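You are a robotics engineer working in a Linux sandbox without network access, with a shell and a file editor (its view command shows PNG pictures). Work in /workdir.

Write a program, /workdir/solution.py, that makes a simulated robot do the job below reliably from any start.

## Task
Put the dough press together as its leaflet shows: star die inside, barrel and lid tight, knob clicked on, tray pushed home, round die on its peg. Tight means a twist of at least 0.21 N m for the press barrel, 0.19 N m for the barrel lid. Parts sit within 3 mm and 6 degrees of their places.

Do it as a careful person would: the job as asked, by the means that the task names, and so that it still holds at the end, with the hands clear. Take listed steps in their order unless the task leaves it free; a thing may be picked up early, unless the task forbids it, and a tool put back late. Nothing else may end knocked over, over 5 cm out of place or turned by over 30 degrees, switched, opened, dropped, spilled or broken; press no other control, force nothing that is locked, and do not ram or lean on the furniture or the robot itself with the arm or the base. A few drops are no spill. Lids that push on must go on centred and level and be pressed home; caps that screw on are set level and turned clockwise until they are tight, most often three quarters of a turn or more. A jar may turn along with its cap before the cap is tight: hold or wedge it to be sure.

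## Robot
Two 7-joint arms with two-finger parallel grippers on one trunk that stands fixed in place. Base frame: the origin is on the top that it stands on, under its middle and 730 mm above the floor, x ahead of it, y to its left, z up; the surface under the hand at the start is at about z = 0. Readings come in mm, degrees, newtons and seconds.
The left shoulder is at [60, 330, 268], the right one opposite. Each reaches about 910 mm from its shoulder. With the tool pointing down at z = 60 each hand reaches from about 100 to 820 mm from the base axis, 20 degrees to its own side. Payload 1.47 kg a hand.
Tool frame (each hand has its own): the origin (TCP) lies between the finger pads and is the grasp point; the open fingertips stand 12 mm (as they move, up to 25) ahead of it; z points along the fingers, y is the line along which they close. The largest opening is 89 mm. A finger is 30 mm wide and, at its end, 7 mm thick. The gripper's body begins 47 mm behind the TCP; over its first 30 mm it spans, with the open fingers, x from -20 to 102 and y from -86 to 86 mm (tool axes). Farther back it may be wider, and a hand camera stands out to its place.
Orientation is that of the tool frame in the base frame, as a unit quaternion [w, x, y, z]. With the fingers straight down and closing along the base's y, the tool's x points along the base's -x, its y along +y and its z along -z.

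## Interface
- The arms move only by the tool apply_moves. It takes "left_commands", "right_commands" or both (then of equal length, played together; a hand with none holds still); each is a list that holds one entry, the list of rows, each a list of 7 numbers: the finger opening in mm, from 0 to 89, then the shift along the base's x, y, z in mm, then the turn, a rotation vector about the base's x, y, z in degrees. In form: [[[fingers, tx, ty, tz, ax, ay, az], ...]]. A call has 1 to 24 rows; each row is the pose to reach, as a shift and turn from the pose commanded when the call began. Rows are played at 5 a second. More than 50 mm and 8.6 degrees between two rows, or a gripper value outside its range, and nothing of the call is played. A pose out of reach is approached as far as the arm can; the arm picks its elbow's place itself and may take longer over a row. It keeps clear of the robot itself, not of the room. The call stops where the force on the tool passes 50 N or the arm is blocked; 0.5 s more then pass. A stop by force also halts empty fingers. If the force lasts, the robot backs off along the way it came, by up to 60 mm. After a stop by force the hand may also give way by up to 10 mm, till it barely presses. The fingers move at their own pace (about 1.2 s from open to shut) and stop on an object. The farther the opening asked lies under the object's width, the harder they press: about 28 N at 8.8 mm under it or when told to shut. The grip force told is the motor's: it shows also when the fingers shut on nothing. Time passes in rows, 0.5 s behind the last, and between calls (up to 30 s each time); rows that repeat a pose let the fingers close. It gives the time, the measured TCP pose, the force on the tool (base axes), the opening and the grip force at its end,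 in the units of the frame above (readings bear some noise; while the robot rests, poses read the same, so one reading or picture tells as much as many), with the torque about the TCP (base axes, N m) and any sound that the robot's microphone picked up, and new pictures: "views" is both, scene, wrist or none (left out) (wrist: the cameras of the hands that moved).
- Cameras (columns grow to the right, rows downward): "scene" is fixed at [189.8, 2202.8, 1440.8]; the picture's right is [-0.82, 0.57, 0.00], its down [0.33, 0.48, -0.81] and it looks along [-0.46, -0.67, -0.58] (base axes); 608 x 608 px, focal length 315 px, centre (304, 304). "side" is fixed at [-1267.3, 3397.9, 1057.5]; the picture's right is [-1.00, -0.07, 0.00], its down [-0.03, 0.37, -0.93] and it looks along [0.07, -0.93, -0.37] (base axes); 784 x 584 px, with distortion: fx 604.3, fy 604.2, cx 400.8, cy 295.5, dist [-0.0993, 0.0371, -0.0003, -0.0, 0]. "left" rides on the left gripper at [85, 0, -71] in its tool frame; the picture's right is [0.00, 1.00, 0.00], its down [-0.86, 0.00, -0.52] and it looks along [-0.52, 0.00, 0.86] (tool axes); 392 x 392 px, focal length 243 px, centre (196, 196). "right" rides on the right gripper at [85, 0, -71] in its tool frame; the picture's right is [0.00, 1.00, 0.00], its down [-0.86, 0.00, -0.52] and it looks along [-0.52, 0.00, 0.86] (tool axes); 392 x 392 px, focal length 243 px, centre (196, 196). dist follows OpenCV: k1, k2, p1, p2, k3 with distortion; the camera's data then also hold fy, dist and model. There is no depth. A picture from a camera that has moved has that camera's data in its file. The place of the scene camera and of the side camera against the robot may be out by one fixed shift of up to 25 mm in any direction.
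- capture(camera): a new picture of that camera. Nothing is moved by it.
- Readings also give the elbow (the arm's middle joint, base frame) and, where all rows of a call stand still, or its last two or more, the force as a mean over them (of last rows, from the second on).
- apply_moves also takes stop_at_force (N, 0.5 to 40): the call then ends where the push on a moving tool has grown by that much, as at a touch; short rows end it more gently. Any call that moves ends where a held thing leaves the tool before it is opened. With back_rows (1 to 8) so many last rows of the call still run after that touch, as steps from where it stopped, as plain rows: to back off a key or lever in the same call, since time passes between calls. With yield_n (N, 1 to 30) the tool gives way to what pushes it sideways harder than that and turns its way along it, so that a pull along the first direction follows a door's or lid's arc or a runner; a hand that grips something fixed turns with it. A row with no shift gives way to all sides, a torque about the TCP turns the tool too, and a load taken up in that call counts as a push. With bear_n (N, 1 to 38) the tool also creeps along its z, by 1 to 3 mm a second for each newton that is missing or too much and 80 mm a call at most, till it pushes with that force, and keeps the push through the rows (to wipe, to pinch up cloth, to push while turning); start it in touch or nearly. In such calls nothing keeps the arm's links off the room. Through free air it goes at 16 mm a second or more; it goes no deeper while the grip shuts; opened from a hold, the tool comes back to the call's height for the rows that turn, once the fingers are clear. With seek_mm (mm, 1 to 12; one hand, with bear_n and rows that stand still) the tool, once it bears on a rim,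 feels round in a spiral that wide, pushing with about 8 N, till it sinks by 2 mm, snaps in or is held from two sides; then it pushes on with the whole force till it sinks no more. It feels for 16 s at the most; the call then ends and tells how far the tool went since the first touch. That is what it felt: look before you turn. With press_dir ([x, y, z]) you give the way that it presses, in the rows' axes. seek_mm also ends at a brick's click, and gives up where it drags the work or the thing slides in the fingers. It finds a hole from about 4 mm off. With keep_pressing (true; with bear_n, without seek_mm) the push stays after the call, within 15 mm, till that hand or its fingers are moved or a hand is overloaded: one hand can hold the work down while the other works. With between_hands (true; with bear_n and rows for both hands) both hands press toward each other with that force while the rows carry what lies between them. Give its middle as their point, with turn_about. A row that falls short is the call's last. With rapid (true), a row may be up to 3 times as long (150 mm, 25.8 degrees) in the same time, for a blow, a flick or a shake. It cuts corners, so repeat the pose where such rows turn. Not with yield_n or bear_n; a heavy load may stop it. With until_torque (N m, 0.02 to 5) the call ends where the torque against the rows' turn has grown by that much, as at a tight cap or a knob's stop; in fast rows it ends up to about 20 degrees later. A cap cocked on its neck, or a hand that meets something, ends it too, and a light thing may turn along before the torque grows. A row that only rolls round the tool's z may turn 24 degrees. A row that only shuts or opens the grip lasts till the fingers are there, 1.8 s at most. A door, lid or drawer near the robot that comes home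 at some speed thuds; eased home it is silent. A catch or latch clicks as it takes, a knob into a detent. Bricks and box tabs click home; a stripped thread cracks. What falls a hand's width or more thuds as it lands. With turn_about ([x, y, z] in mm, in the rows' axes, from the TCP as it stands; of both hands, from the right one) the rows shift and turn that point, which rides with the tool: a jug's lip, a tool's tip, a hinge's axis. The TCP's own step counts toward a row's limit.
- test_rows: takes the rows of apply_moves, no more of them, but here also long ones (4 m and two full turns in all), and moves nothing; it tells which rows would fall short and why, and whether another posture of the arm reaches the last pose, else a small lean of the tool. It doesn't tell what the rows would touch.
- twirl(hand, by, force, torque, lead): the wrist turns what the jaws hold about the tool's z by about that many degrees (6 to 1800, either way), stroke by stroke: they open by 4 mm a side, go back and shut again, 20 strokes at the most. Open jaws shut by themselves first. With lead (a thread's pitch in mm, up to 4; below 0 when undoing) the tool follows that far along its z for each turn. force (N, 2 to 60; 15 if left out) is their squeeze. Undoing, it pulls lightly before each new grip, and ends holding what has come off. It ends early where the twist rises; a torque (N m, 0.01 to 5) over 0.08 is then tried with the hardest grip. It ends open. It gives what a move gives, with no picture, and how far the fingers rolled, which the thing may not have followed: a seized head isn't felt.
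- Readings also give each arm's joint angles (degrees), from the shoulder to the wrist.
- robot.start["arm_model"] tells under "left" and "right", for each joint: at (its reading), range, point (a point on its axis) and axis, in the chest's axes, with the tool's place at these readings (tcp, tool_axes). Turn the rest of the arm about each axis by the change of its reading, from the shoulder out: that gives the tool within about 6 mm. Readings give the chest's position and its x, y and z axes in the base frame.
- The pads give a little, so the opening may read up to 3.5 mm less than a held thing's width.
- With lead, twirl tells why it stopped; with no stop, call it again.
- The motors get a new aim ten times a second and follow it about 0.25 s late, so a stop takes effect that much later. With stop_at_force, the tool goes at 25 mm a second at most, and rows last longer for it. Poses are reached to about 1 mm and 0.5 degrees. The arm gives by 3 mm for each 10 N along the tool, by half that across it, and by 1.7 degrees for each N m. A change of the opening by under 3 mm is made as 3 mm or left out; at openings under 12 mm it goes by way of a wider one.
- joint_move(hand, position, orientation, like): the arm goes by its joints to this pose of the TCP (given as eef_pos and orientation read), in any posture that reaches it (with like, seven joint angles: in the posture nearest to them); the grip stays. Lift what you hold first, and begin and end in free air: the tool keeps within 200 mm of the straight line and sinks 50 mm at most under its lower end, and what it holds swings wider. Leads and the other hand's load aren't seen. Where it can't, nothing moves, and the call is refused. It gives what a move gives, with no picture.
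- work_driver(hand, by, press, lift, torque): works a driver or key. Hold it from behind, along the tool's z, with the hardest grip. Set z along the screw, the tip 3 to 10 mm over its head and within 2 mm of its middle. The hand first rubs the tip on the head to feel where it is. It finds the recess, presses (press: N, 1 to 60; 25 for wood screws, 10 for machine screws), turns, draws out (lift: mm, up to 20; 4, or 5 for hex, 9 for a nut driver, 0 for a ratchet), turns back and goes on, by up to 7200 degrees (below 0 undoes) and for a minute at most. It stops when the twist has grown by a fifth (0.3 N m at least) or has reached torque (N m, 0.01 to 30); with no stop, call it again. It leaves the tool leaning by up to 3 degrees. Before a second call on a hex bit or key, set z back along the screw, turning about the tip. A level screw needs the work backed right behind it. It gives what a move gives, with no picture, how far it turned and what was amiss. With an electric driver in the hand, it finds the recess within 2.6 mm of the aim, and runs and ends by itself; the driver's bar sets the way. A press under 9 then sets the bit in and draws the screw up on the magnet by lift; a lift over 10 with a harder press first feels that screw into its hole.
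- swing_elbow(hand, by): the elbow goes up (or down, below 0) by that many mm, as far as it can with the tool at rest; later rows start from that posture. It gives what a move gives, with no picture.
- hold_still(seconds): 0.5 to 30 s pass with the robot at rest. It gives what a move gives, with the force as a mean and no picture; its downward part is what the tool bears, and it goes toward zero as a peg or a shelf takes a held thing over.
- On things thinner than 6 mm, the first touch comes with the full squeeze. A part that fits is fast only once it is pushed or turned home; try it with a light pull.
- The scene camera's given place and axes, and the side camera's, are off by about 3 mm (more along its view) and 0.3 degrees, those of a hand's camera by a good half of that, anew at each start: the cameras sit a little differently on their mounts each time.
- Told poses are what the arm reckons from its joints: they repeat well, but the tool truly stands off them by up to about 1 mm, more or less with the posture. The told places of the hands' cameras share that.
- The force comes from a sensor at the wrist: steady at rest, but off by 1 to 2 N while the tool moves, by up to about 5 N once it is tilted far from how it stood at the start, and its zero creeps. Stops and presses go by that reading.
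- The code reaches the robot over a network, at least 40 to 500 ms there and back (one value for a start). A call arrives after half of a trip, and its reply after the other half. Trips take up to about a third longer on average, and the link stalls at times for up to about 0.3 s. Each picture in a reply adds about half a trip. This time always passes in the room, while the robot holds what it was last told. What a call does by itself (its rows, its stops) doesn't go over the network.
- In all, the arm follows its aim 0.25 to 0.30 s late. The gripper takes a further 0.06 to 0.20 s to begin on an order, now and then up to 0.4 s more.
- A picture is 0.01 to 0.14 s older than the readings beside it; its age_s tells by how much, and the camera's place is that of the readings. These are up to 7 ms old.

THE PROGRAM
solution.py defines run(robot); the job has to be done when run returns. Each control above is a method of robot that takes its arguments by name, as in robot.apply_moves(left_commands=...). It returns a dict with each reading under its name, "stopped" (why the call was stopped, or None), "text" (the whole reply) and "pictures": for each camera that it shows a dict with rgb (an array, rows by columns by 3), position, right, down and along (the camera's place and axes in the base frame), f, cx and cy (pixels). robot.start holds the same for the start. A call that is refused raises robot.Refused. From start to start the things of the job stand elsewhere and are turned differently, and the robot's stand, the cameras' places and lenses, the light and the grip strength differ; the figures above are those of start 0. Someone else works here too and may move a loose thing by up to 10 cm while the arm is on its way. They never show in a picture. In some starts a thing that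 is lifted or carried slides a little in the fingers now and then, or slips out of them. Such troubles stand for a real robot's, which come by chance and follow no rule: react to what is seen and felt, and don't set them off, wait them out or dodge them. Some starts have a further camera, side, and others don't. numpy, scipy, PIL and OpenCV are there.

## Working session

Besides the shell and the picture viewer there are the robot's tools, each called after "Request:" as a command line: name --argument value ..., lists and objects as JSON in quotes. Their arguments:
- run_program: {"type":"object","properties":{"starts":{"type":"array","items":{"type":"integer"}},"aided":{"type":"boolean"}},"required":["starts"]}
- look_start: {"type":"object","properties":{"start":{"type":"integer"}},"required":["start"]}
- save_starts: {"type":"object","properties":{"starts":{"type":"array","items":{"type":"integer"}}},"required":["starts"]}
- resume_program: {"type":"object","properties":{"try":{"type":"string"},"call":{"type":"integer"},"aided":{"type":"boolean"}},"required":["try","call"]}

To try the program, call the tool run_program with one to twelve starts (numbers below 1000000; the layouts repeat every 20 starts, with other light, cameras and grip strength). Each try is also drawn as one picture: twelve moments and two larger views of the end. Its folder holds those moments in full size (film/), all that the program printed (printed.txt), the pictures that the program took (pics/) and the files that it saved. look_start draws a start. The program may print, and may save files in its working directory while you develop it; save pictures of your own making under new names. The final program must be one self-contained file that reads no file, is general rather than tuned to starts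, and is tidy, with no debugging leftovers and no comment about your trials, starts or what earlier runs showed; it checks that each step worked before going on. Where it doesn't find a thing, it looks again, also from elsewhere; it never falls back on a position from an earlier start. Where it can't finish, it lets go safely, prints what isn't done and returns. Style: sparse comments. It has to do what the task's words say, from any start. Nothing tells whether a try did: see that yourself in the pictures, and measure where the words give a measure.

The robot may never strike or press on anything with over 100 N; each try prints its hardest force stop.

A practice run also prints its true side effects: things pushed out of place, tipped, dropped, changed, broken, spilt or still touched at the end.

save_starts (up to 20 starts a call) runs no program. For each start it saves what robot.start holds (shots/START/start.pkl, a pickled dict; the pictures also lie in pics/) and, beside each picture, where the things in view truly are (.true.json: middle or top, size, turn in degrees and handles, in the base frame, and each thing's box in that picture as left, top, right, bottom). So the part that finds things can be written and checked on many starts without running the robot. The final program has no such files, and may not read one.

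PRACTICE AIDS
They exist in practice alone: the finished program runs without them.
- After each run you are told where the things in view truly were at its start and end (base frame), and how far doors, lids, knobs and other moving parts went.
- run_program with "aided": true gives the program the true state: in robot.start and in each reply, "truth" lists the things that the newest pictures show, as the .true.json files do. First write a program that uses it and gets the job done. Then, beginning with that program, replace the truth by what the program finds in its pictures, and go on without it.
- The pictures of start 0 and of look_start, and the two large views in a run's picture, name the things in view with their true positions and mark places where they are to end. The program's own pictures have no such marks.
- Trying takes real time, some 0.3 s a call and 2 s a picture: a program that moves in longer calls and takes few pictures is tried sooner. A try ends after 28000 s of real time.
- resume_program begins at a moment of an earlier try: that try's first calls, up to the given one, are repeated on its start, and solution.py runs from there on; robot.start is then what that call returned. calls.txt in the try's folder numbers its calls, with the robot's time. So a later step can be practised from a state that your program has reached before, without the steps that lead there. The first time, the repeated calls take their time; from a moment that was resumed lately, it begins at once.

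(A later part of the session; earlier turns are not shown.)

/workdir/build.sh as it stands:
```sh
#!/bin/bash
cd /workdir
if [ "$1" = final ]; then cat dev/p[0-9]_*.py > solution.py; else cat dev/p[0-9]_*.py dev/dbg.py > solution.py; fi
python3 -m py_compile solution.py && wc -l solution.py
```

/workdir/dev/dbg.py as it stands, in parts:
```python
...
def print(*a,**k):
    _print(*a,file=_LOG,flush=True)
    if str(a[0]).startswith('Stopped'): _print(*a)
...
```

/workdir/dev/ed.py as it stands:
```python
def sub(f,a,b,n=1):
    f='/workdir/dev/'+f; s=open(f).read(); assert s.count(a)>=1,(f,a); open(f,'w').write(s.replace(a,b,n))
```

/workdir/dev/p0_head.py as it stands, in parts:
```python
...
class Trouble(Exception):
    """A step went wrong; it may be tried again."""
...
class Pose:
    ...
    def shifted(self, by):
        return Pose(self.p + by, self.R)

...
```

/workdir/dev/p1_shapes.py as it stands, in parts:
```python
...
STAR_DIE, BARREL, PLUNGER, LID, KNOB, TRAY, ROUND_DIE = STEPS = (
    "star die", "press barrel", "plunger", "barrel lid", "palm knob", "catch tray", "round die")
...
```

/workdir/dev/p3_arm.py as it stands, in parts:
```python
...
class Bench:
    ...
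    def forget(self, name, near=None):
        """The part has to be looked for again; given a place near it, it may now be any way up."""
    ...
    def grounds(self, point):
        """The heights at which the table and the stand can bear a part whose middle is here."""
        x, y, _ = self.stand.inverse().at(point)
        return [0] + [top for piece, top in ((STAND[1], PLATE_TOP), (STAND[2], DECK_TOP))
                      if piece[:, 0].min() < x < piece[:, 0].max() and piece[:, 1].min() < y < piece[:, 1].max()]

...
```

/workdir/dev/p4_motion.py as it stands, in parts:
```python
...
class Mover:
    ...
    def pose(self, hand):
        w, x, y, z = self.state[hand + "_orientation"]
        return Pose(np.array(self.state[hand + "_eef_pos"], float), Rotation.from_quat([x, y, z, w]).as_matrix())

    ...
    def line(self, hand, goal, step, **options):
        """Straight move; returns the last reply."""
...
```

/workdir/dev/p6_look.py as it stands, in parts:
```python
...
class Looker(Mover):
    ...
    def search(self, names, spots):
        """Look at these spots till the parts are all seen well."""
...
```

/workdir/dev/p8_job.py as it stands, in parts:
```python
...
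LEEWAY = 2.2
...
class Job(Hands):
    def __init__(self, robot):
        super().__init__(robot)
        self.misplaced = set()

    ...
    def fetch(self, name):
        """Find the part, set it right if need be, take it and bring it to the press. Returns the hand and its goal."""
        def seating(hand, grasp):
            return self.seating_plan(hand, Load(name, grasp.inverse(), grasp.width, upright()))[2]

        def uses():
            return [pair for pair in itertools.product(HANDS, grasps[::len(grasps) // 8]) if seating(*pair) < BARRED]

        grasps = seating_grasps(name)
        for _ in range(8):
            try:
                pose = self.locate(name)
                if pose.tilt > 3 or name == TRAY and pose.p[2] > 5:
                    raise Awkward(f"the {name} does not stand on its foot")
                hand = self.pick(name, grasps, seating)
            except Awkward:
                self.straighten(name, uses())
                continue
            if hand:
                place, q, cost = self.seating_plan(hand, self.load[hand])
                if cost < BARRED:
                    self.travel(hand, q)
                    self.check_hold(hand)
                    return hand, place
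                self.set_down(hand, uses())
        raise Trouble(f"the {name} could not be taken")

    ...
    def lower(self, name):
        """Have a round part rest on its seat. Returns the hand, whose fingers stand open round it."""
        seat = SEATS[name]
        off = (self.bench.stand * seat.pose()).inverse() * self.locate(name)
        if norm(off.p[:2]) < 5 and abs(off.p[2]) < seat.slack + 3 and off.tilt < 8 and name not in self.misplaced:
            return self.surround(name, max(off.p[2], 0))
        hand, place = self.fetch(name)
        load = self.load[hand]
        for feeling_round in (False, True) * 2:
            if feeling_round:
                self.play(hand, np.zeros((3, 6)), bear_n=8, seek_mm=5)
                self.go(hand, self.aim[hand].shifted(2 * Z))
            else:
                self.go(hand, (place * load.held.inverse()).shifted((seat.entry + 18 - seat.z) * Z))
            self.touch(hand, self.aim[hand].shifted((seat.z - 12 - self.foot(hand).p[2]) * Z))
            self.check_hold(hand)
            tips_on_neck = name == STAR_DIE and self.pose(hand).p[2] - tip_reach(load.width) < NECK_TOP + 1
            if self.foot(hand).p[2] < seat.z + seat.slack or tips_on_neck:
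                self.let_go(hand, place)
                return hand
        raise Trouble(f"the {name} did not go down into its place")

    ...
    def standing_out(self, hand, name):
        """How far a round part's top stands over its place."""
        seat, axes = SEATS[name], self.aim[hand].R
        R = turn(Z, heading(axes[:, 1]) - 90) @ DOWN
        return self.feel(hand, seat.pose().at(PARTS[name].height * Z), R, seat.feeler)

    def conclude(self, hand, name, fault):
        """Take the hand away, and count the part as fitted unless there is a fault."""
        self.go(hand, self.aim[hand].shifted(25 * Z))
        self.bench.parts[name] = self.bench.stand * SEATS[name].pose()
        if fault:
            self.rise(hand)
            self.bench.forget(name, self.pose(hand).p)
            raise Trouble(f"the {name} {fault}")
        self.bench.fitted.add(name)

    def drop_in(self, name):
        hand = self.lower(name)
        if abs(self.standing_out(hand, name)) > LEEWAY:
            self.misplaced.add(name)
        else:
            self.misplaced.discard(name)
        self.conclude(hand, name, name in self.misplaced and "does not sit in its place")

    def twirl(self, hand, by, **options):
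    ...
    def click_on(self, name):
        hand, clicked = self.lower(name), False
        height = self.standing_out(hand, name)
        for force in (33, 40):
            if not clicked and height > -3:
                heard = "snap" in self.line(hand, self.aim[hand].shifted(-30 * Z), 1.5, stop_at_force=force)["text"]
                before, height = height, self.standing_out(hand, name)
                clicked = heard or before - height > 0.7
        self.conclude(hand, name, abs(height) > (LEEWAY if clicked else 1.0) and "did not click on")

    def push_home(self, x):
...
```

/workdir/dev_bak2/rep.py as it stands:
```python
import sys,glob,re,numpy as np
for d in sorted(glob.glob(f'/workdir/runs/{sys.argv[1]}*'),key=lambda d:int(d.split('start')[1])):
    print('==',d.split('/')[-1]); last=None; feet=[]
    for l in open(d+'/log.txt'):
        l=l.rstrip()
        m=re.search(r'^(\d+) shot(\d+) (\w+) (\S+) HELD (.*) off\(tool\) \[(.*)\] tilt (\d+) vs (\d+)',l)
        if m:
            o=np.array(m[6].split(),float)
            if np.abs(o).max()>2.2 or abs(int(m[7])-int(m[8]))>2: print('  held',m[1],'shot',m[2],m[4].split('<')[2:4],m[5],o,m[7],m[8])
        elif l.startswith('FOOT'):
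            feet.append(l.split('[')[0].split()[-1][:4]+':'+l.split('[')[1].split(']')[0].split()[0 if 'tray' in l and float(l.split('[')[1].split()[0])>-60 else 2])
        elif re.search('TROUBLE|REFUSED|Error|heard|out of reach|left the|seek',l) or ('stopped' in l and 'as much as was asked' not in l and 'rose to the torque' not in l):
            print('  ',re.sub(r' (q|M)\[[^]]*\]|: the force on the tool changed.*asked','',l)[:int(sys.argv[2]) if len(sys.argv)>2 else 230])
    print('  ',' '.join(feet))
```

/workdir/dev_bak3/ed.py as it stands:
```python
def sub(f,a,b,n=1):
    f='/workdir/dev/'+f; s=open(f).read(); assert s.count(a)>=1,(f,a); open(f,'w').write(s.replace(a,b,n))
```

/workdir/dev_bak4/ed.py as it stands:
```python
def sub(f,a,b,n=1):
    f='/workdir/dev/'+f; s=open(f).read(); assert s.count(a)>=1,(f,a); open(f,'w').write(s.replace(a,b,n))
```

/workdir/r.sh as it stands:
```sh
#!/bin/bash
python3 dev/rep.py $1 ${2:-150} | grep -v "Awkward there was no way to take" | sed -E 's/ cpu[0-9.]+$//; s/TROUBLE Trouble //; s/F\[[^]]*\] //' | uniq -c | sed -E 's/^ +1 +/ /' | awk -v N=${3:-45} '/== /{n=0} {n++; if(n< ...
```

```bash
cd /workdir; ./r.sh 028 150 60 | grep -v -E "TEST|taken off again|twirl<unscrew|heard: thud" | cut -c1-175; grep -B8 -A3 "passed its limit" runs/028_start47/log.txt | sed -E 's/ q\[[^]]*\]//; s/ M\[[^]]*\]//' | cut -c1-170 | head -14
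```

```text
 == 028_start42
 EXAMINE star die [374.5  29.2  93.3] tilt 0 truth ([374.0, 29.0, 92.0], 7)
 held 89 shot 19 ['check_hold', '_c'] star die [-0.6  0.   0.8] 7 0
 held 94 shot 20 ['check_hold', '_c'] star die [-0.9  0.1  1.5] 6 0
 95 t173.4 r lower<drop_in<fit {'bear_n': 8, 'seek_mm': 5} p[369.9  29.1 111.9] tilt0.8 w42.0/27.8 !! the right tool went since the f
 held 105 shot 22 ['check_hold', '_c'] star die [-0.9  0.9  3. ] 0 0
 106 t204.2 r lower<drop_in<fit {'bear_n': 8, 'seek_mm': 5} p[370.1  29.  111.7] tilt0.6 w42.0/27.9 !! the right tool went since the 
 the star die did not go down into its place
 EXAMINE star die [ 439.8 -359.3    6. ] tilt 0 truth ([440.0, -359.0, 6.0], 0)
 EXAMINE press barrel [368.6  30.1 133.1] tilt 0 truth ([370.0, 30.0, 133.0], 0)
 EXAMINE press barrel [200.8  40.5  52.5] tilt 0 truth ([201.0, 40.0, 53.0], 0)
 EXAMINE barrel lid [369.8  30.6 181.6] tilt 0 truth ([370.0, 30.0, 182.0], 0)
 EXAMINE barrel lid [ 440.4 -359.7   10. ] tilt 0 truth ([440.0, -360.0, 10.0], 0)
 EXAMINE palm knob [369.1  29.7 223. ] tilt 0 truth ([369.0, 29.0, 225.0], 0)
 EXAMINE catch tray [440.1 320.1  13. ] tilt 0 truth ([441.0, 320.0, 13.0], 0)
 EXAMINE round die [340.2 -74.5  18. ] tilt 0 truth ([340.0, -75.0, 18.0], 0)
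 (0.2) (0.0) (0.1) (0.2) (0.2) (0.2) (0.6) snap (-0.2) (0.3) push -71.8 True  (0.4) t 1574.3 cpu 44 calls 686
 == 028_start47
 EXAMINE star die [368.3  32.5  93.5] tilt 0 truth ([369.0, 33.0, 92.0], 5)
 89 t166.5 l touch<feel<standing_out<_s<drop_in {'stop_at_force': 5.0} p[369.9  28.9 120.1] tilt0.2 w0.0/17.3 !! stopped in row 5 (le
 EXAMINE press barrel [369.6  30.1 133.6] tilt 0 truth ([370.0, 30.0, 133.0], 0)
 176 t466.2 r rise<travel<set_down<recover<fit  p[368.6  28.6 256.6] tilt0.8 w35.6/1.1 !! stopped in row 5 (right hand): the held thi
 the press barrel slipped out of the fingers
 EXAMINE press barrel [ 381.1 -224.1   26.8] tilt 95 truth ([381.0, -224.0, 27.0], 95)
 209 t529.1 r leg<follow<travel<set_down<move  p[ 429.5 -278.6  137.1] tilt48.3 w32.4/0.1 like-err6 !! stopped (right hand): the held
 the press barrel slipped out of the fingers
 EXAMINE press barrel [ 165.2 -336.3   26.8] tilt 95 truth ([165.0, -336.0, 27.0], 95)
 EXAMINE press barrel [ 481.8 -354.1   26.8] tilt 95 truth ([482.0, -354.0, 27.0], 95)
 EXAMINE press barrel [ 440.7 -319.4   52.5] tilt 0 truth ([441.0, -320.0, 53.0], 0)
 held 390 shot 68 ['check_hold', '_c'] barrel lid [ 0.6  0.1 -3.9] 0 0
 EXAMINE barrel lid [369.8  29.6 181. ] tilt 0 truth ([370.0, 30.0, 182.0], 0)
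 EXAMINE barrel lid [ 440.  -320.3   10. ] tilt 0 truth ([440.0, -320.0, 10.0], 0)
 held 501 shot 85 ['check_hold', '_c'] palm knob [-1.1 -0.4 -1.1] 9 0
 EXAMINE palm knob [374.2  25.8 229.7] tilt 0 truth ([375.0, 26.0, 230.0], 27)
 held 537 shot 93 ['check_hold', '_c'] palm knob [ 2.  -0.4 -0.7] 27 0
 held 544 shot 94 ['check_hold', '_c'] palm knob [ 1.8 -0.5 -1. ] 26 0
 the palm knob did not click on
 EXAMINE palm knob [376.   25.3 229.7] tilt 0 truth ([376.0, 25.0, 230.0], 32)
 held 599 shot 102 ['check_hold', '_c'] palm knob [0.5 0.1 0. ] 32 0
 held 604 shot 103 ['check_hold', '_c'] palm knob [ 0.5 -0.5 -0.3] 32 0
 605 t1485.9 r lower<click_on<fit {'bear_n': 8, 'seek_mm': 5} p[371.5  25.4 243.6] tilt0.3 w41.0/25.6 !! the right tool went since the f
 held 610 shot 104 ['check_hold', '_c'] palm knob [0.9 0.5 0. ] 32 0
 held 650 shot 109 ['check_hold', '_c'] catch tray [-0.7 -0.6  3.6] 0 0
 EXAMINE catch tray [440.1 360.6  13. ] tilt 0 truth ([440.0, 360.0, 13.0], 0)
 held 702 shot 117 ['check_hold', '_c'] catch tray [-2.3 -0.3  2.4] 4 0
 held 705 shot 118 ['check_hold', '_c'] catch tray [ 1.7 -0.2 -3.3] 4 0
 742 t1755.0 l leg<follow<travel<fetch<lower  p[ 315.5 -130.6   97.7] tilt3.1 w29.2/0.0 like-err5 !! stopped (left hand): the held th
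 the round die slipped out of the fingers
 EXAMINE round die [ 310.4 -140.1    6. ] tilt 0 truth ([311.0, -141.0, 6.0], 0)
 EXAMINE round die [340.3 -74.9  18. ] tilt 0 truth ([340.0, -75.0, 18.0], 0)
 (-0.1) (-0.1) (0.0) (0.1) (0.4) (0.1) (8.1) (8.1) (8.3) (8.0) (0.7) (0.2) push -60.2 True  (0.1) t 1887.0 cpu 62 calls 813
 == 028_start53
 EXAMINE star die [324.5  82.7  93.3] tilt 0 truth ([325.0, 83.0, 92.0], 10)
 held 95 shot 20 ['check_hold', '_c'] star die [-0.1  0.5  1.1] 10 0
 101 t171.1 r lower<drop_in<fit {'bear_n': 8, 'seek_mm': 5} p[321.2  80.2 111.9] tilt0.5 w42.8/24.2 !! the right tool went since the 
 EXAMINE press barrel [320.   80.3 133.8] tilt 0 truth ([320.0, 80.0, 133.0], 0)
 EXAMINE press barrel [441.2 439.1  52.5] tilt 0 truth ([441.0, 439.0, 53.0], 0)
 EXAMINE barrel lid [319.8  79.9 180.8] tilt 0 truth ([320.0, 80.0, 182.0], 0)
 EXAMINE barrel lid [ 439.7 -321.    10. ] tilt 0 truth ([440.0, -321.0, 10.0], 0)
 EXAMINE palm knob [320.7  79.3 225.4] tilt 0 truth ([321.0, 80.0, 225.0], 0)
 the catch tray slipped out of the fingers
 EXAMINE catch tray [176.9  33.5  13. ] tilt 0 truth ([177.0, 33.0, 13.0], 0)
 held 554 shot 87 ['check_hold', '_c'] catch tray [-0.8 -0.3  3.3] 4 0
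 held 557 shot 88 ['check_hold', '_c'] catch tray [-0.8 -0.2 -2.4] 4 0
 EXAMINE catch tray [ 482.8 -280.5   13. ] tilt 0 truth ([483.0, -280.0, 13.0], 0)
 EXAMINE round die [290.3 -25.5  18. ] tilt 0 truth ([290.0, -25.0, 18.0], 0)
 (0.1) (-0.5) (-0.3) (-0.2) (0.1) (0.2) (0.6) snap (-0.2) (0.5) push -45.8 True  (0.3) t 1534.7 cpu 60 calls 714
 == 028_start56
 EXAMINE star die [319.9 -20.1  90.8] tilt 0 truth ([320.0, -20.0, 90.0], 0)
 EXAMINE press barrel [319.7 -19.8 133.9] tilt 0 truth ([320.0, -20.0, 133.0], 0)
 EXAMINE press barrel [ 481.5 -400.    52.5] tilt 0 truth ([482.0, -400.0, 53.0], 0)
 EXAMINE barrel lid [320.6 -19.9 180. ] tilt 180 truth ([320.0, -20.0, 182.0], 0)
 the barrel lid was stuck
 EXAMINE barrel lid None tilt None truth ([320.0, -20.0, 182.0], 0)
 EXAMINE barrel lid [320.6 -19.9 181.3] tilt 0 truth ([320.0, -20.0, 182.0], 0)
 EXAMINE barrel lid [ 439.7 -400.6   10. ] tilt 0 truth ([440.0, -401.0, 10.0], 0)
 EXAMINE palm knob [323.7 -17.1 230. ] tilt 0 truth ([325.0, -17.0, 230.0], 24)
 the palm knob did not click on
 EXAMINE palm knob [322.7 -16.1 227.9] tilt 128 truth ([325.0, -17.0, 230.0], 24)
 MEETING [ 318.7 -144.3  227.5]
 EXAMINE palm knob [450.2 319.8  18.7] tilt 168 truth ([451.0, 319.0, 14.0], 165)
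 MEETING [330.   20.6 322.7]
 EXAMINE palm knob [ 481.  -399.6   15. ] tilt 0 truth ([481.0, -400.0, 15.0], 0)
 EXAMINE catch tray [439.6 319.8  13. ] tilt 0 truth ([440.0, 319.0, 13.0], 0)
 held 808 shot 127 ['check_hold', '_c'] catch tray [ 1.   0.1 -2.7] 0 0
 EXAMINE round die [ 289.8 -123.4   18. ] tilt 0 truth ([289.0, -125.0, 18.0], 0)
 (0.0) (-0.2) (-0.3) (-0.1) (0.2) (0.2) (7.5) (7.5) (7.6) (0.8) snap (-0.3) (0.5) push -74.9 True  (0.1) t 1712.4 cpu 74 calls 891
81 t149.6 l grip<travel<surround<lower<drop_in  p[381.7  47.5 280.2] tilt0.1 F[0.2 0.3 0.1] w56.9/0.1
82 t151.3 l leg<follow<travel<surround<lower  p[370.3  29.1 186.4] tilt0.1 F[-0.5  0.3 -0.1] w56.9/0.0 like-err5
83 t152.9 l go<surround<lower<drop_in<fit  p[369.9  29.4 160.8] tilt0.2 F[ 0.   0.3 -0.2] w56.9/0.1
84 t156.1 l touch<surround<lower<drop_in<fit {'stop_at_force': 8} p[370.   29.5 115.6] tilt0.2 F[-0.4  0.3  0.1] w56.9/0.2
85 t157.7 l go<feel<standing_out<_s<drop_in  p[369.7  29.5 142.5] tilt0.2 F[-0.1  0.4  0. ] w56.9/0.0
86 t159.8 l grip<feel<standing_out<_s<drop_in  p[369.7  29.4 142.2] tilt0.2 F[ 0.   0.3 -0.3] w0.0/17.2
87 t161.2 l go<feel<standing_out<_s<drop_in  p[369.7  29.4 138. ] tilt0.2 F[0.  0.3 0.1] w0.0/17.1
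88 t164.8 l touch<feel<standing_out<_s<drop_in {'stop_at_force': 5.0} p[370.2  28.9 123. ] tilt0.2 F[-0.4  0.2  0.7] w0.0/16.9 !! stopped in row 14 (left hand): the force
89 t166.5 l touch<feel<standing_out<_s<drop_in {'stop_at_force': 5.0} p[369.9  28.9 120.1] tilt0.2 F[-0.2  0.3  0. ] w0.0/17.3 !! stopped in row 5 (left hand): the force 
90 t168.2 l touch<feel<standing_out<_s<drop_in {'stop_at_force': 5.0} p[369.9  28.9 120.1] tilt0.2 F[-0.3  0.5  0.5] w0.0/17.5 !! stopped in row 3 (left hand): the force 
FEEL -0.1 cpu0.0
91 t169.5 l go<conclude<drop_in<fit  p[369.4  28.5 144.8] tilt0.2 F[0.  0.1 0. ] w0.0/17.1
```

```bash
cd /workdir; python3 - <<'E'
import glob,re
out=[]
for d in sorted(glob.glob('runs/0*_start*')):
    if int(d[5:8])<15: continue
    try: L=open(d+'/log.txt').read().split('\n')
    except: continue
    seq=[]; on=False
    for l in L:
        if re.match(r'\d+ t',l): on='click_on' in l or on and 'feel<' in l
        if on and l.startswith('FEEL'): seq.append(l.split()[1])
        if re.match(r'\d+ t[\d.]+ \w click_on',l): seq.append('P'+re.search(r"force': (\d+)",l)[1]+('s' if 'snap' in l else '')+'F'+re.search(r'F\[ *\S+ +\S+ +(\S+?) *\]',l)[1])
        elif 'snap' in l: seq.append('SNAP@'+l.split()[3][:20])
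    if seq: out.append(d[5:8]+'_'+d.split('start')[1]+' '+' '.join(seq))
print(' | '.join(out))
E
```

```text
015_10 1.1 P33sF2.2 -0.2 | 015_11 1.5 P33sF3.7 -0.1 | 015_17 0.6 P33sF2.3 -0.3 | 018_0 0.3 P33sF3.6 -0.6 | 018_1 0.7 P33sF3.3 -0.4 | 018_12 0.8 P33sF2.5 -0.3 | 018_16 1.0 P33sF3.1 0.2 | 018_18 0.9 P33sF1.5 -0.3 | 018_2 0.6 P33sF2.6 -0.3 | 019_12 1.1 P33sF2.1 -0.3 | 019_13 0.9 P33sF2.6 -0.3 | 019_14 0.3 P33sF2.6 -0.8 | 019_15 0.4 P33sF3. -0.6 | 019_16 1.4 P33sF2.6 0.2 | 019_4 1.2 P33sF3.1 0.5 | 019_5 0.6 P33sF2. -0.7 | 019_6 1.2 P33sF1.7 0.0 | 019_7 0.5 P33sF2.1 -0.2 | 019_8 1.2 P33sF2.1 -0.1 | 019_9 0.7 P33sF2.6 -0.3 | 020_14 0.9 P33sF2.3 0.0 | 020_15 1.7 P33sF2.9 0.3 | 020_3 0.8 P33sF2. -0.3 | 021_0 0.4 P33sF3.1 -0.8 | 021_1 0.6 P33sF2.9 -0.3 | 021_10 0.5 P33sF3.5 -0.9 | 021_11 1.2 P33sF2.8 0.1 | 021_14 -0.1 P33sF2.6 -0.9 | 021_17 0.9 P33sF2.3 -0.1 | 021_18 0.6 P33sF2.1 -0.4 | 021_19 0.8 P33sF1.9 -0.2 | 021_2 0.5 P33sF2. -0.7 | 021_3 0.2 P33sF2. -0.7 | 024_1 0.8 P33sF2.8 -0.2 | 024_21 0.4 P33sF2.6 -0.7 | 024_23 1.2 P33sF2.3 0.1 | 024_25 0.8 P33sF1.4 -0.2 | 024_28 0.9 P33sF2.8 -0.1 | 024_29 1.9 P33sF2.5 0.8 | 024_30 2.1 P33sF2.5 1.2 | 024_31 0.6 P33sF2.6 -0.6 | 024_32 0.9 P33sF2.6 -0.2 | 024_33 -0.2 P33sF2.7 -1.2 | 024_34 0.4 P33sF2.4 -0.3 | 024_35 0.8 P33sF1.8 -0.4 | 025_0 1.4 P33sF1.9 0.5 | 025_13 0.7 P33sF2.8 -0.4 | 025_5 0.8 P33sF2.4 -0.3 | 025_9 0.9 P33sF1.8 -0.3 | 026_40 0.4 P33sF2.6 -0.7 | 028_42 0.6 P33sF1.5 -0.2 | 028_47 8.1 P33F1.7 8.1 P40F2.5 8.3 8.0 P33F1.6 0.7 | 028_53 0.6 P33sF2.8 -0.2 | 028_56 7.5 P33F1.3 7.5 P40F2.3 7.6 0.8 P33sF2.2 -0.3
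```

```bash
cd /workdir/dev; PYTHONPATH=. python3 - <<'E'
from ed import sub
sub('p8_job.py','''        hand = self.lower(name)
        if abs(self.standing_out(hand, name)) > LEEWAY:
            self.misplaced.add(name)
        else:
            self.misplaced.discard(name)
        self.conclude(hand, name, name in self.misplaced and "does not sit in its place")
''','''        hand = self.lower(name)
        self.conclude(hand, name, abs(self.standing_out(hand, name)) > LEEWAY and "does not sit in its place")
''')
sub('p8_job.py','''            self.bench.forget(name, self.pose(hand).p)
            raise Trouble(f"the {name} {fault}")''','''            self.bench.forget(name, self.pose(hand).p)
            self.to_take_off |= {name} - {BARREL, LID}
            raise Trouble(f"the {name} {fault}")''')
sub('p8_job.py','''        self.misplaced = set()''','''        self.to_take_off = set()''')
sub('p8_job.py','''name not in self.misplaced:''','''name not in self.to_take_off:''')
sub('p8_job.py','''        for force in (33, 40):
            if not clicked and height > -3:
                heard = "snap" in self.line(hand, self.aim[hand].shifted(-30 * Z), 1.5, stop_at_force=force)["text"]
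                before, height = height, self.standing_out(hand, name)
                clicked = heard or before - height > 0.7
        self.conclude(hand, name, abs(height) > (LEEWAY if clicked else 1.0) and "did not click on")
''','''        for force in (33, 36, 40):
            if not clicked and -3 < height < 6:
                clicked = "snap" in self.line(hand, self.aim[hand].shifted(-30 * Z), 1.5, stop_at_force=force)["text"]
                height = self.standing_out(hand, name)
        self.conclude(hand, name, abs(height) > (3.0 if clicked else 1.2) and "did not click on")
''')
sub('p8_job.py','''                if pose.tilt > 3 or name == TRAY and pose.p[2] > 5:
''','''                grounds = [0] if name == TRAY else self.bench.grounds(pose.p)
                if pose.tilt > 3 or np.abs(pose.p[2] - grounds).min() > 3:
''')
E
cd ..; ./build.sh
```

```text
1990 solution.py
```

Request:
run_program --starts '[60,61,62,63,64,65,66,67,68,69,70,71]' --aided true

```text
start 60: the program ran to its end; ended at 675 s after 350 calls; force stops 0; side effects: none; picture: runs/029_start60/film.png
truly, at the start (base frame, mm): star die middle [334.0, 78.0, 6.0], turned -93.0 degrees; plunger middle [592.0, 159.0, 63.0], turned -108.0 degrees; catch tray middle [355.0, 174.0, 13.0], turned 66.0 degrees; round die middle [313.0, -283.0, 6.0], turned 31.0 degrees; press barrel middle [218.0, -258.0, 27.0], turned -98.0 degrees; barrel lid middle [182.0, -82.0, 10.0], turned 133.0 degrees; palm knob middle [368.0, -412.0, 15.0], turned -84.0 degrees; dough press leaflet middle [591.0, -112.0, 133.0], turned -90.0 degrees
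truly, at the end (base frame, mm): star die middle [370.0, -70.0, 90.0], turned -128.0 degrees; plunger middle [370.0, -70.0, 159.0], turned -180.0 degrees; catch tray middle [349.0, -71.0, 25.0], turned -90.0 degrees; round die middle [340.0, -174.0, 18.0], turned -11.0 degrees; press barrel middle [370.0, -70.0, 127.0], turned 8.0 degrees; barrel lid middle [370.0, -70.0, 176.0], turned -180.0 degrees; palm knob middle [370.0, -70.0, 224.0], turned 24.0 degrees

start 61: the program ran to its end; ended at 688 s after 349 calls; force stops 0; side effects: none; picture: runs/029_start61/film.png
truly, at the start (base frame, mm): star die middle [232.0, 148.0, 6.0], turned 115.0 degrees; plunger middle [121.0, 136.0, 63.0], turned -120.0 degrees; catch tray middle [380.0, 383.0, 13.0], turned -161.0 degrees; round die middle [207.0, -50.0, 6.0], turned -65.0 degrees; press barrel middle [194.0, -246.0, 27.0], turned 96.0 degrees; barrel lid middle [467.0, -141.0, 10.0], turned 87.0 degrees; palm knob middle [317.0, -187.0, 15.0], turned 164.0 degrees; dough press leaflet middle [624.0, 10.0, 133.0], turned -90.0 degrees
truly, at the end (base frame, mm): star die middle [371.0, 30.0, 90.0], turned 98.0 degrees; plunger middle [370.0, 30.0, 159.0], turned -137.0 degrees; catch tray middle [348.0, 30.0, 25.0], turned 90.0 degrees; round die middle [340.0, -74.0, 18.0], turned 137.0 degrees; press barrel middle [370.0, 30.0, 127.0], turned 149.0 degrees; barrel lid middle [370.0, 30.0, 176.0], turned 78.0 degrees; palm knob middle [370.0, 30.0, 224.0], turned -171.0 degrees

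start 62: the program ran to its end; ended at 531 s after 321 calls; force stops 0; side effects: none; picture: runs/029_start62/film.png
truly, at the start (base frame, mm): star die middle [215.0, 63.0, 6.0], turned -129.0 degrees; plunger middle [467.0, 272.0, 63.0], turned 31.0 degrees; catch tray middle [206.0, 205.0, 13.0], turned -65.0 degrees; round die middle [456.0, -203.0, 6.0], turned -140.0 degrees; press barrel middle [226.0, -77.0, 27.0], turned -98.0 degrees; barrel lid middle [364.0, 199.0, 10.0], turned -157.0 degrees; palm knob middle [289.0, -326.0, 15.0], turned 155.0 degrees; dough press leaflet middle [613.0, -34.0, 133.0], turned -89.0 degrees
truly, at the end (base frame, mm): star die middle [370.0, 30.0, 90.0], turned -134.0 degrees; plunger middle [467.0, 272.0, 63.0], turned 31.0 degrees; catch tray middle [206.0, 205.0, 13.0], turned -65.0 degrees; round die middle [456.0, -203.0, 6.0], turned -140.0 degrees; press barrel middle [26.0, -204.0, 27.0], turned -138.0 degrees; barrel lid middle [364.0, 199.0, 10.0], turned -157.0 degrees; palm knob middle [289.0, -326.0, 15.0], turned 155.0 degrees
Stopped, as the right hand was stopped in row 11 (right hand): the arm was blocked (upper arm on something outside); the commanded pose is now the measured one. Not fitted: press barrel, plunger, barrel lid, palm knob, catch tray, round die.

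start 63: the program ran to its end; ended at 1507 s after 764 calls; force stops 0; side effects: none; picture: runs/029_start63/film.png
truly, at the start (base frame, mm): star die middle [320.0, 165.0, 6.0], turned 169.0 degrees; plunger middle [396.0, 80.0, 63.0], turned -175.0 degrees; catch tray middle [178.0, -199.0, 13.0], turned -34.0 degrees; round die middle [324.0, -15.0, 6.0], turned 162.0 degrees; press barrel middle [210.0, -549.0, 27.0], turned 18.0 degrees; barrel lid middle [415.0, -31.0, 10.0], turned -5.0 degrees; palm knob middle [260.0, -377.0, 15.0], turned -123.0 degrees; dough press leaflet middle [586.0, -180.0, 133.0], turned -92.0 degrees
truly, at the end (base frame, mm): star die middle [370.0, -170.0, 90.0], turned 121.0 degrees; plunger middle [370.0, -170.0, 159.0], turned 179.0 degrees; catch tray middle [348.0, -169.0, 25.0], turned 90.0 degrees; round die middle [324.0, -15.0, 6.0], turned 162.0 degrees; press barrel middle [370.0, -170.0, 127.0], turned -180.0 degrees; barrel lid middle [370.0, -170.0, 176.0], turned 10.0 degrees; palm knob middle [370.0, -170.0, 224.0], turned -30.0 degrees; dough press leaflet middle [586.0, -180.0, 133.0], turned -92.0 degrees
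Stopped, as the left hand did not get there. Not fitted: catch tray, round die.

start 64: the program ran to its end; ended at 628 s after 353 calls; force stops 0; side effects: none; picture: runs/029_start64/film.png
truly, at the start (base frame, mm): star die middle [419.0, 213.0, 6.0], turned 40.0 degrees; plunger middle [481.0, -8.0, 63.0], turned 49.0 degrees; catch tray middle [200.0, 275.0, 13.0], turned 147.0 degrees; round die middle [488.0, -160.0, 6.0], turned 86.0 degrees; press barrel middle [350.0, -277.0, 27.0], turned 178.0 degrees; barrel lid middle [242.0, -133.0, 10.0], turned -85.0 degrees; palm knob middle [91.0, -96.0, 15.0], turned -150.0 degrees; dough press leaflet middle [624.0, 10.0, 133.0], turned -90.0 degrees; caddy handle middle [460.0, 530.0, 67.0], turned -90.0 degrees; dye pot middle [360.0, 520.0, 29.0], turned -90.0 degrees; pot lid middle [260.0, 520.0, 11.0], turned -90.0 degrees
truly, at the end (base frame, mm): star die middle [370.0, 30.0, 90.0], turned 40.0 degrees; plunger middle [370.0, 30.0, 159.0], turned 67.0 degrees; catch tray middle [348.0, 30.0, 25.0], turned -90.0 degrees; round die middle [341.0, -75.0, 18.0], turned -159.0 degrees; press barrel middle [370.0, 30.0, 127.0], turned 175.0 degrees; barrel lid middle [370.0, 30.0, 176.0], turned -73.0 degrees; palm knob middle [370.0, 30.0, 224.0], turned -149.0 degrees

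start 65: the program ran to its end; ended at 695 s after 346 calls; force stops 0; side effects: none; picture: runs/029_start65/film.png
truly, at the start (base frame, mm): star die middle [225.0, 19.0, 6.0], turned -96.0 degrees; plunger middle [473.0, 113.0, 63.0], turned -163.0 degrees; catch tray middle [176.0, 142.0, 13.0], turned -157.0 degrees; round die middle [144.0, -96.0, 6.0], turned 8.0 degrees; press barrel middle [362.0, -248.0, 27.0], turned -161.0 degrees; barrel lid middle [477.0, 354.0, 10.0], turned -132.0 degrees; palm knob middle [221.0, -100.0, 15.0], turned 10.0 degrees; dough press leaflet middle [624.0, 10.0, 133.0], turned -90.0 degrees
truly, at the end (base frame, mm): star die middle [369.0, 30.0, 90.0], turned -122.0 degrees; plunger middle [370.0, 30.0, 159.0], turned -163.0 degrees; catch tray middle [348.0, 31.0, 25.0], turned 90.0 degrees; round die middle [341.0, -75.0, 18.0], turned -98.0 degrees; press barrel middle [370.0, 30.0, 127.0], turned 84.0 degrees; barrel lid middle [370.0, 30.0, 176.0], turned -142.0 degrees; palm knob middle [370.0, 30.0, 224.0], turned 55.0 degrees

start 66: the program ran to its end; ended at 767 s after 394 calls; force stops 0; side effects: none; picture: runs/029_start66/film.png
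truly, at the start (base frame, mm): star die middle [356.0, 218.0, 6.0], turned 54.0 degrees; plunger middle [467.0, 50.0, 63.0], turned -32.0 degrees; catch tray middle [535.0, 373.0, 13.0], turned 110.0 degrees; round die middle [299.0, -194.0, 6.0], turned -34.0 degrees; press barrel middle [398.0, -329.0, 27.0], turned 29.0 degrees; barrel lid middle [377.0, 382.0, 10.0], turned 69.0 degrees; palm knob middle [365.0, -118.0, 15.0], turned 38.0 degrees; dough press leaflet middle [621.0, 62.0, 133.0], turned -88.0 degrees
truly, at the end (base frame, mm): plunger middle [370.0, 80.0, 159.0], turned -16.0 degrees; catch tray middle [348.0, 80.0, 25.0], turned 90.0 degrees; round die middle [340.0, -26.0, 18.0], turned -90.0 degrees; press barrel middle [370.0, 80.0, 127.0], turned 36.0 degrees; barrel lid middle [370.0, 80.0, 176.0], turned -23.0 degrees; palm knob middle [370.0, 80.0, 224.0], turned 29.0 degrees

start 67: the program ran to its end; ended at 645 s after 318 calls; force stops 0; side effects: none; picture: runs/029_start67/film.png
truly, at the start (base frame, mm): star die middle [470.0, 263.0, 6.0], turned -170.0 degrees; plunger middle [483.0, 128.0, 63.0], turned 11.0 degrees; catch tray middle [227.0, 237.0, 13.0], turned -81.0 degrees; round die middle [287.0, -186.0, 6.0], turned 134.0 degrees; press barrel middle [411.0, -242.0, 27.0], turned 126.0 degrees; barrel lid middle [214.0, 51.0, 10.0], turned 8.0 degrees; palm knob middle [480.0, -125.0, 15.0], turned -79.0 degrees; dough press leaflet middle [624.0, 10.0, 133.0], turned -90.0 degrees
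truly, at the end (base frame, mm): star die middle [370.0, 30.0, 90.0], turned 133.0 degrees; plunger middle [370.0, 30.0, 159.0], turned 41.0 degrees; catch tray middle [348.0, 30.0, 25.0], turned 90.0 degrees; round die middle [340.0, -74.0, 18.0], turned 70.0 degrees; press barrel middle [370.0, 30.0, 127.0], turned 5.0 degrees; barrel lid middle [370.0, 30.0, 176.0], turned -37.0 degrees; palm knob middle [370.0, 30.0, 224.0], turned -37.0 degrees

start 68: the program ran to its end; ended at 1011 s after 491 calls; force stops 0; side effects: none; picture: runs/029_start68/film.png
truly, at the start (base frame, mm): star die middle [294.0, 181.0, 6.0], turned 106.0 degrees; plunger middle [189.0, 386.0, 63.0], turned -159.0 degrees; catch tray middle [356.0, 356.0, 13.0], turned -106.0 degrees; round die middle [271.0, -191.0, 6.0], turned -164.0 degrees; press barrel middle [382.0, -243.0, 27.0], turned 174.0 degrees; barrel lid middle [604.0, 262.0, 10.0], turned 163.0 degrees; palm knob middle [253.0, -290.0, 15.0], turned -112.0 degrees; dough press leaflet middle [569.0, -51.0, 133.0], turned -90.0 degrees
truly, at the end (base frame, mm): plunger middle [369.0, 30.0, 159.0], turned -176.0 degrees; catch tray middle [348.0, 29.0, 25.0], turned 90.0 degrees; round die middle [340.0, -76.0, 18.0], turned -146.0 degrees; press barrel middle [370.0, 30.0, 127.0], turned 108.0 degrees; barrel lid middle [370.0, 30.0, 176.0], turned 102.0 degrees; palm knob middle [369.0, 30.0, 224.0], turned 77.0 degrees

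start 69: the program ran to its end; ended at 963 s after 485 calls; force stops 0; side effects: none; picture: runs/029_start69/film.png
truly, at the start (base frame, mm): star die middle [399.0, 177.0, 6.0], turned 110.0 degrees; plunger middle [468.0, 300.0, 63.0], turned -57.0 degrees; catch tray middle [192.0, 194.0, 13.0], turned -37.0 degrees; round die middle [67.0, -119.0, 6.0], turned 83.0 degrees; press barrel middle [348.0, -325.0, 27.0], turned -69.0 degrees; barrel lid middle [135.0, -26.0, 10.0], turned -168.0 degrees; palm knob middle [247.0, -374.0, 15.0], turned -60.0 degrees; dough press leaflet middle [568.0, -8.0, 133.0], turned -92.0 degrees
truly, at the end (base frame, mm): star die middle [320.0, 30.0, 90.0], turned 97.0 degrees; plunger middle [320.0, 30.0, 159.0], turned -139.0 degrees; catch tray middle [298.0, 29.0, 25.0], turned -90.0 degrees; round die middle [290.0, -75.0, 18.0], turned -23.0 degrees; press barrel middle [320.0, 30.0, 127.0], turned -149.0 degrees; barrel lid middle [320.0, 30.0, 176.0], turned -120.0 degrees; palm knob middle [320.0, 30.0, 224.0], turned 50.0 degrees

start 70: the program ran to its end; ended at 831 s after 440 calls; force stops 0; side effects: none; picture: runs/029_start70/film.png
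truly, at the start (base frame, mm): star die middle [179.0, 21.0, 6.0], turned -51.0 degrees; plunger middle [335.0, 175.0, 63.0], turned 44.0 degrees; catch tray middle [366.0, 357.0, 13.0], turned -146.0 degrees; round die middle [335.0, -256.0, 6.0], turned 37.0 degrees; press barrel middle [406.0, -67.0, 27.0], turned 95.0 degrees; barrel lid middle [166.0, 111.0, 10.0], turned -141.0 degrees; palm knob middle [272.0, -331.0, 15.0], turned 86.0 degrees; dough press leaflet middle [561.0, -57.0, 133.0], turned -90.0 degrees; caddy handle middle [410.0, 480.0, 67.0], turned -90.0 degrees; dye pot middle [310.0, 470.0, 29.0], turned -90.0 degrees
truly, at the end (base frame, mm): star die middle [320.0, -20.0, 90.0], turned -81.0 degrees; plunger middle [320.0, -20.0, 159.0], turned 57.0 degrees; catch tray middle [298.0, -21.0, 25.0], turned 90.0 degrees; round die middle [291.0, -125.0, 18.0], turned -13.0 degrees; press barrel middle [320.0, -20.0, 127.0], turned 31.0 degrees; barrel lid middle [320.0, -20.0, 176.0], turned -167.0 degrees; palm knob middle [320.0, -20.0, 224.0], turned -158.0 degrees

start 71: the program ran to its end; ended at 749 s after 353 calls; force stops 0; side effects: none; picture: runs/029_start71/film.png
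truly, at the start (base frame, mm): star die middle [480.0, 141.0, 6.0], turned -114.0 degrees; plunger middle [454.0, -42.0, 63.0], turned -50.0 degrees; catch tray middle [385.0, 282.0, 13.0], turned -121.0 degrees; round die middle [236.0, 44.0, 6.0], turned 149.0 degrees; press barrel middle [243.0, -308.0, 27.0], turned -135.0 degrees; barrel lid middle [372.0, 170.0, 10.0], turned 115.0 degrees; palm knob middle [457.0, -258.0, 15.0], turned 112.0 degrees; dough press leaflet middle [624.0, -90.0, 133.0], turned -90.0 degrees
truly, at the end (base frame, mm): star die middle [371.0, -70.0, 90.0], turned -98.0 degrees; plunger middle [370.0, -70.0, 159.0], turned -55.0 degrees; catch tray middle [348.0, -71.0, 25.0], turned 90.0 degrees; round die middle [341.0, -175.0, 18.0], turned -64.0 degrees; press barrel middle [370.0, -70.0, 127.0], turned 117.0 degrees; barrel lid middle [370.0, -70.0, 176.0], turned 48.0 degrees; palm knob middle [370.0, -70.0, 224.0], turned 161.0 degrees
```

```bash
cd /workdir; ./r.sh 029 165 26 | cut -c1-185
```

```text
 == 029_start60
 (-0.4) (0.3) (-0.8) (-0.7) (1.1) snap (0.1) (-0.5) push -45.2 True  (-0.3) t 675.2 cpu 21 calls 350
 == 029_start61
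 (0.1) (-0.3) (0.6) (1.0) (1.6) snap (0.2) (0.2) push -60.4 True  (0.1) t 688.4 cpu 38 calls 349
 == 029_start62
 110 t164.5 l leg<follow<travel<fetch<lower  p[369.5  28.4 247.1] tilt0.8 w32.9/0.1 like-err1 !! stopped (left hand): the held thing left the tool
 the press barrel slipped out of the fingers
 EXAMINE press barrel [  24.4 -203.7   26.8] tilt 95 truth ([26.0, -204.0, 27.0], 95)
 150 t224.7 r go<pick<move<straighten<fetch  p[  36.9 -223.1  107.7] tilt46.3 w70.7/0.0 !! right hand out of reach, approached as far as the arm can: r
 151 t225.5 r go<pick<move<straighten<fetch  p[  36.9 -223.2  107.9] tilt46.3 w70.7/0.0 !! right hand out of reach, approached as far as the arm can: r
 the right hand did not get there
 153 t231.7 r rise<travel<look_at<hunt<locate  p[  36.9 -223.3  281.5] tilt46.4 w70.7/0.1 !! the right upper arm leant on something, up to 70 N | stopp
 the right hand was stopped in row 11 (right hand): the arm was blocked (upper arm on something outside)
 EXAMINE press barrel [  24.7 -203.7   26.8] tilt 95 truth ([26.0, -204.0, 27.0], 95)
 191 t296.9 r go<pick<move<straighten<fetch  p[  37.5 -223.7  107.7] tilt46.3 w70.7/0.0 !! right hand out of reach, approached as far as the arm can: r
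 192 t297.7 r go<pick<move<straighten<fetch  p[  37.6 -223.7  107.9] tilt46.3 w70.7/0.0 !! right hand out of reach, approached as far as the arm can: r
 the right hand did not get there
 194 t303.1 r rise<travel<look_at<hunt<locate  p[  37.  -223.9  284. ] tilt46.6 w70.7/0.0 !! the right upper arm leant on something, up to 58 N | stopp
 the right hand was stopped in row 11 (right hand): the arm was blocked (upper arm on something outside)
 196 t307.9 r rise<park<travel<look_at<hunt  p[  36.7 -223.7  321. ] tilt46.6 w70.7/0.0 !! the right upper arm leant on something, up to 47 N | stopped
 the right hand was stopped in row 4 (right hand): the arm was blocked (upper arm on something outside)
 EXAMINE press barrel [  24.5 -204.1   26.8] tilt 95 truth ([26.0, -204.0, 27.0], 95)
 232 t369.1 r go<pick<move<straighten<fetch  p[  37.2 -223.1  107.5] tilt46.3 w70.7/0.0 !! right hand out of reach, approached as far as the arm can: r
 233 t369.9 r go<pick<move<straighten<fetch  p[  37.2 -223.2  107.6] tilt46.2 w70.7/0.1 !! right hand out of reach, approached as far as the arm can
 the right hand did not get there
 235 t376.2 r rise<travel<look_at<hunt<locate  p[  36.7 -223.3  284. ] tilt46.4 w70.7/0.1 !! the right upper arm leant on something, up to 62 N | stopp
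 the right hand was stopped in row 12 (right hand): the arm was blocked (upper arm on something outside)
 EXAMINE press barrel [  24.5 -203.7   26.8] tilt 95 truth ([26.0, -204.0, 27.0], 95)
 274 t444.2 r go<pick<move<straighten<fetch  p[  37.4 -223.4  108.2] tilt46.4 w70.7/0.1 !! right hand out of reach, approached as far as the arm can: r
 (-0.4) t 531.4 cpu 85 calls 321
 == 029_start63
 89 t162.8 r rise<pick<move<straighten<fetch  p[ 241.5 -539.5   96. ] tilt45.0 w32.8/0.1 !! stopped in row 4 (right hand): the held thing left the t
 the press barrel slipped out of the fingers
 EXAMINE press barrel [ 235.2 -555.1   26.8] tilt 95 truth ([235.0, -555.0, 27.0], 95)
 EXAMINE press barrel [ 400.  -519.6   52.5] tilt 0 truth ([400.0, -520.0, 53.0], 0)
 held 160 shot 31 ['check_hold', 'fetch'] press barrel [0.1 0.2 5.5] 1 0
 the left hand did not get there
 EXAMINE catch tray [ 347.3 -169.4   25. ] tilt 0 truth ([348.0, -169.0, 25.0], 0)
 the left hand did not get there
 EXAMINE catch tray [ 347.6 -168.9   25. ] tilt 0 truth ([348.0, -169.0, 25.0], 0)
 the left hand did not get there
 EXAMINE catch tray [ 346.8 -169.2   25. ] tilt 0 truth ([348.0, -169.0, 25.0], 0)
 the left hand did not get there
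 EXAMINE catch tray [ 347.3 -169.2   25. ] tilt 0 truth ([348.0, -170.0, 25.0], 0)
 the left hand did not get there
 EXAMINE catch tray [ 347.8 -169.3   25. ] tilt 0 truth ([348.0, -170.0, 25.0], 0)
 the left hand did not get there
 EXAMINE catch tray [ 347.1 -169.4   25. ] tilt 0 truth ([348.0, -169.0, 25.0], 0)
 the left hand did not get there
 EXAMINE catch tray [ 347.  -168.6   25. ] tilt 0 truth ([348.0, -169.0, 25.0], 0)
 the left hand did not get there
 EXAMINE catch tray [ 348.1 -169.7   25. ] tilt 0 truth ([348.0, -170.0, 25.0], 0)
 the left hand did not get there
 EXAMINE catch tray [ 346.9 -169.2   25. ] tilt 0 truth ([348.0, -170.0, 25.0], 0)
 the left hand did not get there
 (0.3) (-0.3) (-0.0) (0.0) (0.8) snap (-0.3) t 1506.6 cpu 72 calls 764
 == 029_start64
 (-0.3) (-0.6) (-0.1) (-0.2) (0.6) snap (-0.6) (0.6) push -60.7 True  (0.3) t 627.5 cpu 25 calls 353
 == 029_start65
 (0.2) (0.0) (-0.1) (0.1) (1.0) snap (-0.3) (0.4) push -57.7 True  (0.2) t 695.3 cpu 26 calls 346
 == 029_start66
 86 t139.7 r rise<pick<move<straighten<fetch  p[ 409.5 -322.8   97.7] tilt44.9 w33.2/0.1 !! stopped in row 4 (right hand): the held thing left the t
 the press barrel slipped out of the fingers
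 EXAMINE press barrel [ 376.5 -157.6   26.8] tilt 95 truth ([376.0, -157.0, 27.0], 95)
 EXAMINE press barrel [ 400.8 -323.5   52.5] tilt 0 truth ([401.0, -323.0, 53.0], 0)
 held 325 shot 51 ['check_hold', 'fetch'] catch tray [-2.2 -0.2  4.4] 5 0
 held 328 shot 52 ['check_hold', 'start_tray'] catch tray [ 0.5 -0.  -2. ] 5 0
 (0.2) (-0.2) (0.0) (-0.3) (0.4) snap (-0.8) (0.4) push -39.6 True  (-0.3) t 767.2 cpu 34 calls 394
 == 029_start67
 held 304 shot 44 ['check_hold', 'lower'] round die [-1.1  0.7  2.8] 0 0
 (0.0) (-0.4) (0.0) (0.0) (0.8) snap (-0.5) (0.4) push -57.3 True  (0.2) t 645.4 cpu 20 calls 318
 == 029_start68
 held 57 shot 12 ['check_hold', 'fetch'] star die [-0.4  0.5 -3.1] 0 0
 87 t160.2 l rise<pick<move<straighten<fetch  p[ 374.4 -239.2  104.6] tilt46.2 w32.8/0.1 !! stopped in row 4 (left hand): the held thing left the to
 the press barrel slipped out of the fingers
 EXAMINE press barrel [ 213.4 -489.1   26.8] tilt 95 truth ([213.0, -489.0, 27.0], 95)
 EXAMINE press barrel [ 397.  -398.4   26.8] tilt 95 truth ([397.0, -399.0, 27.0], 95)
 EXAMINE press barrel [197.5   1.9  52.5] tilt 0 truth ([198.0, 2.0, 53.0], 0)
 199 t357.7 r rise<pick<fetch<lower<screw_on  p[197.5   1.  150.6] tilt0.3 w32.8/0.0 !! stopped in row 4 (right hand): the held thing left the tool
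 the press barrel slipped out of the fingers
 EXAMINE press barrel [196.6   1.4  52.5] tilt 0 truth ([197.0, 1.0, 53.0], 0)
 held 384 shot 66 ['check_hold', 'fetch'] palm knob [ 0.1 -0.1 -0.4] 7 0
 held 389 shot 67 ['check_hold', 'lower'] palm knob [ 0.2 -0.3 -0.9] 7 0
 held 426 shot 71 ['check_hold', 'fetch'] catch tray [-1.  -0.3  5.9] 5 0
 held 429 shot 72 ['check_hold', 'start_tray'] catch tray [-2.7  0.  -2.5] 5 0
 (0.2) (0.0) (0.0) (0.0) (0.9) snap (0.0) (0.6) push -58.0 True  (0.2) t 1010.8 cpu 47 calls 491
 == 029_start69
 the press barrel could not be taken
 (0.2) (-0.4) (0.2) (-0.2) (0.7) snap (-0.3) (0.0) push -75.4 True  (0.1) t 963.3 cpu 52 calls 485
 == 029_start70
 85 t130.9 r leg<follow<travel<set_down<move  p[ 408.3 -107.4  167.2] tilt0.1 w44.4/0.0 like-err0 !! stopped (right hand): the held thing left the t
 the press barrel slipped out of the fingers
 EXAMINE press barrel [403.8  -5.8  51.5] tilt 180 truth ([404.0, -6.0, 53.0], 180)
 116 t176.9 r rise<pick<turn_over<straighten<fetch  p[403.2  -6.6 199.9] tilt0.0 w44.8/0.1 !! stopped in row 5 (right hand): the held thing left the
 the press barrel slipped out of the fingers
 EXAMINE press barrel [403.   19.   54.2] tilt 180 truth ([403.0, 19.0, 53.0], 180)
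 MEETING [330.  -30.9 340. ]
 EXAMINE press barrel [ 438.6 -442.1   52.5] tilt 0 truth ([438.0, -442.0, 53.0], 0)
 held 208 shot 39 ['check_hold', 'fetch'] press barrel [0.3 0.3 3.9] 0 0
 (0.5) (0.3) (0.4) (0.5) (1.1) snap (-0.2) (0.6) push -78.7 True  (0.4) t 830.8 cpu 42 calls 440
 == 029_start71
 (-0.5) (-0.8) (-0.6) (-0.5) (0.1) snap (-1.0) (0.4) push -22.9 True  (-0.3) t 748.8 cpu 30 calls 353
```

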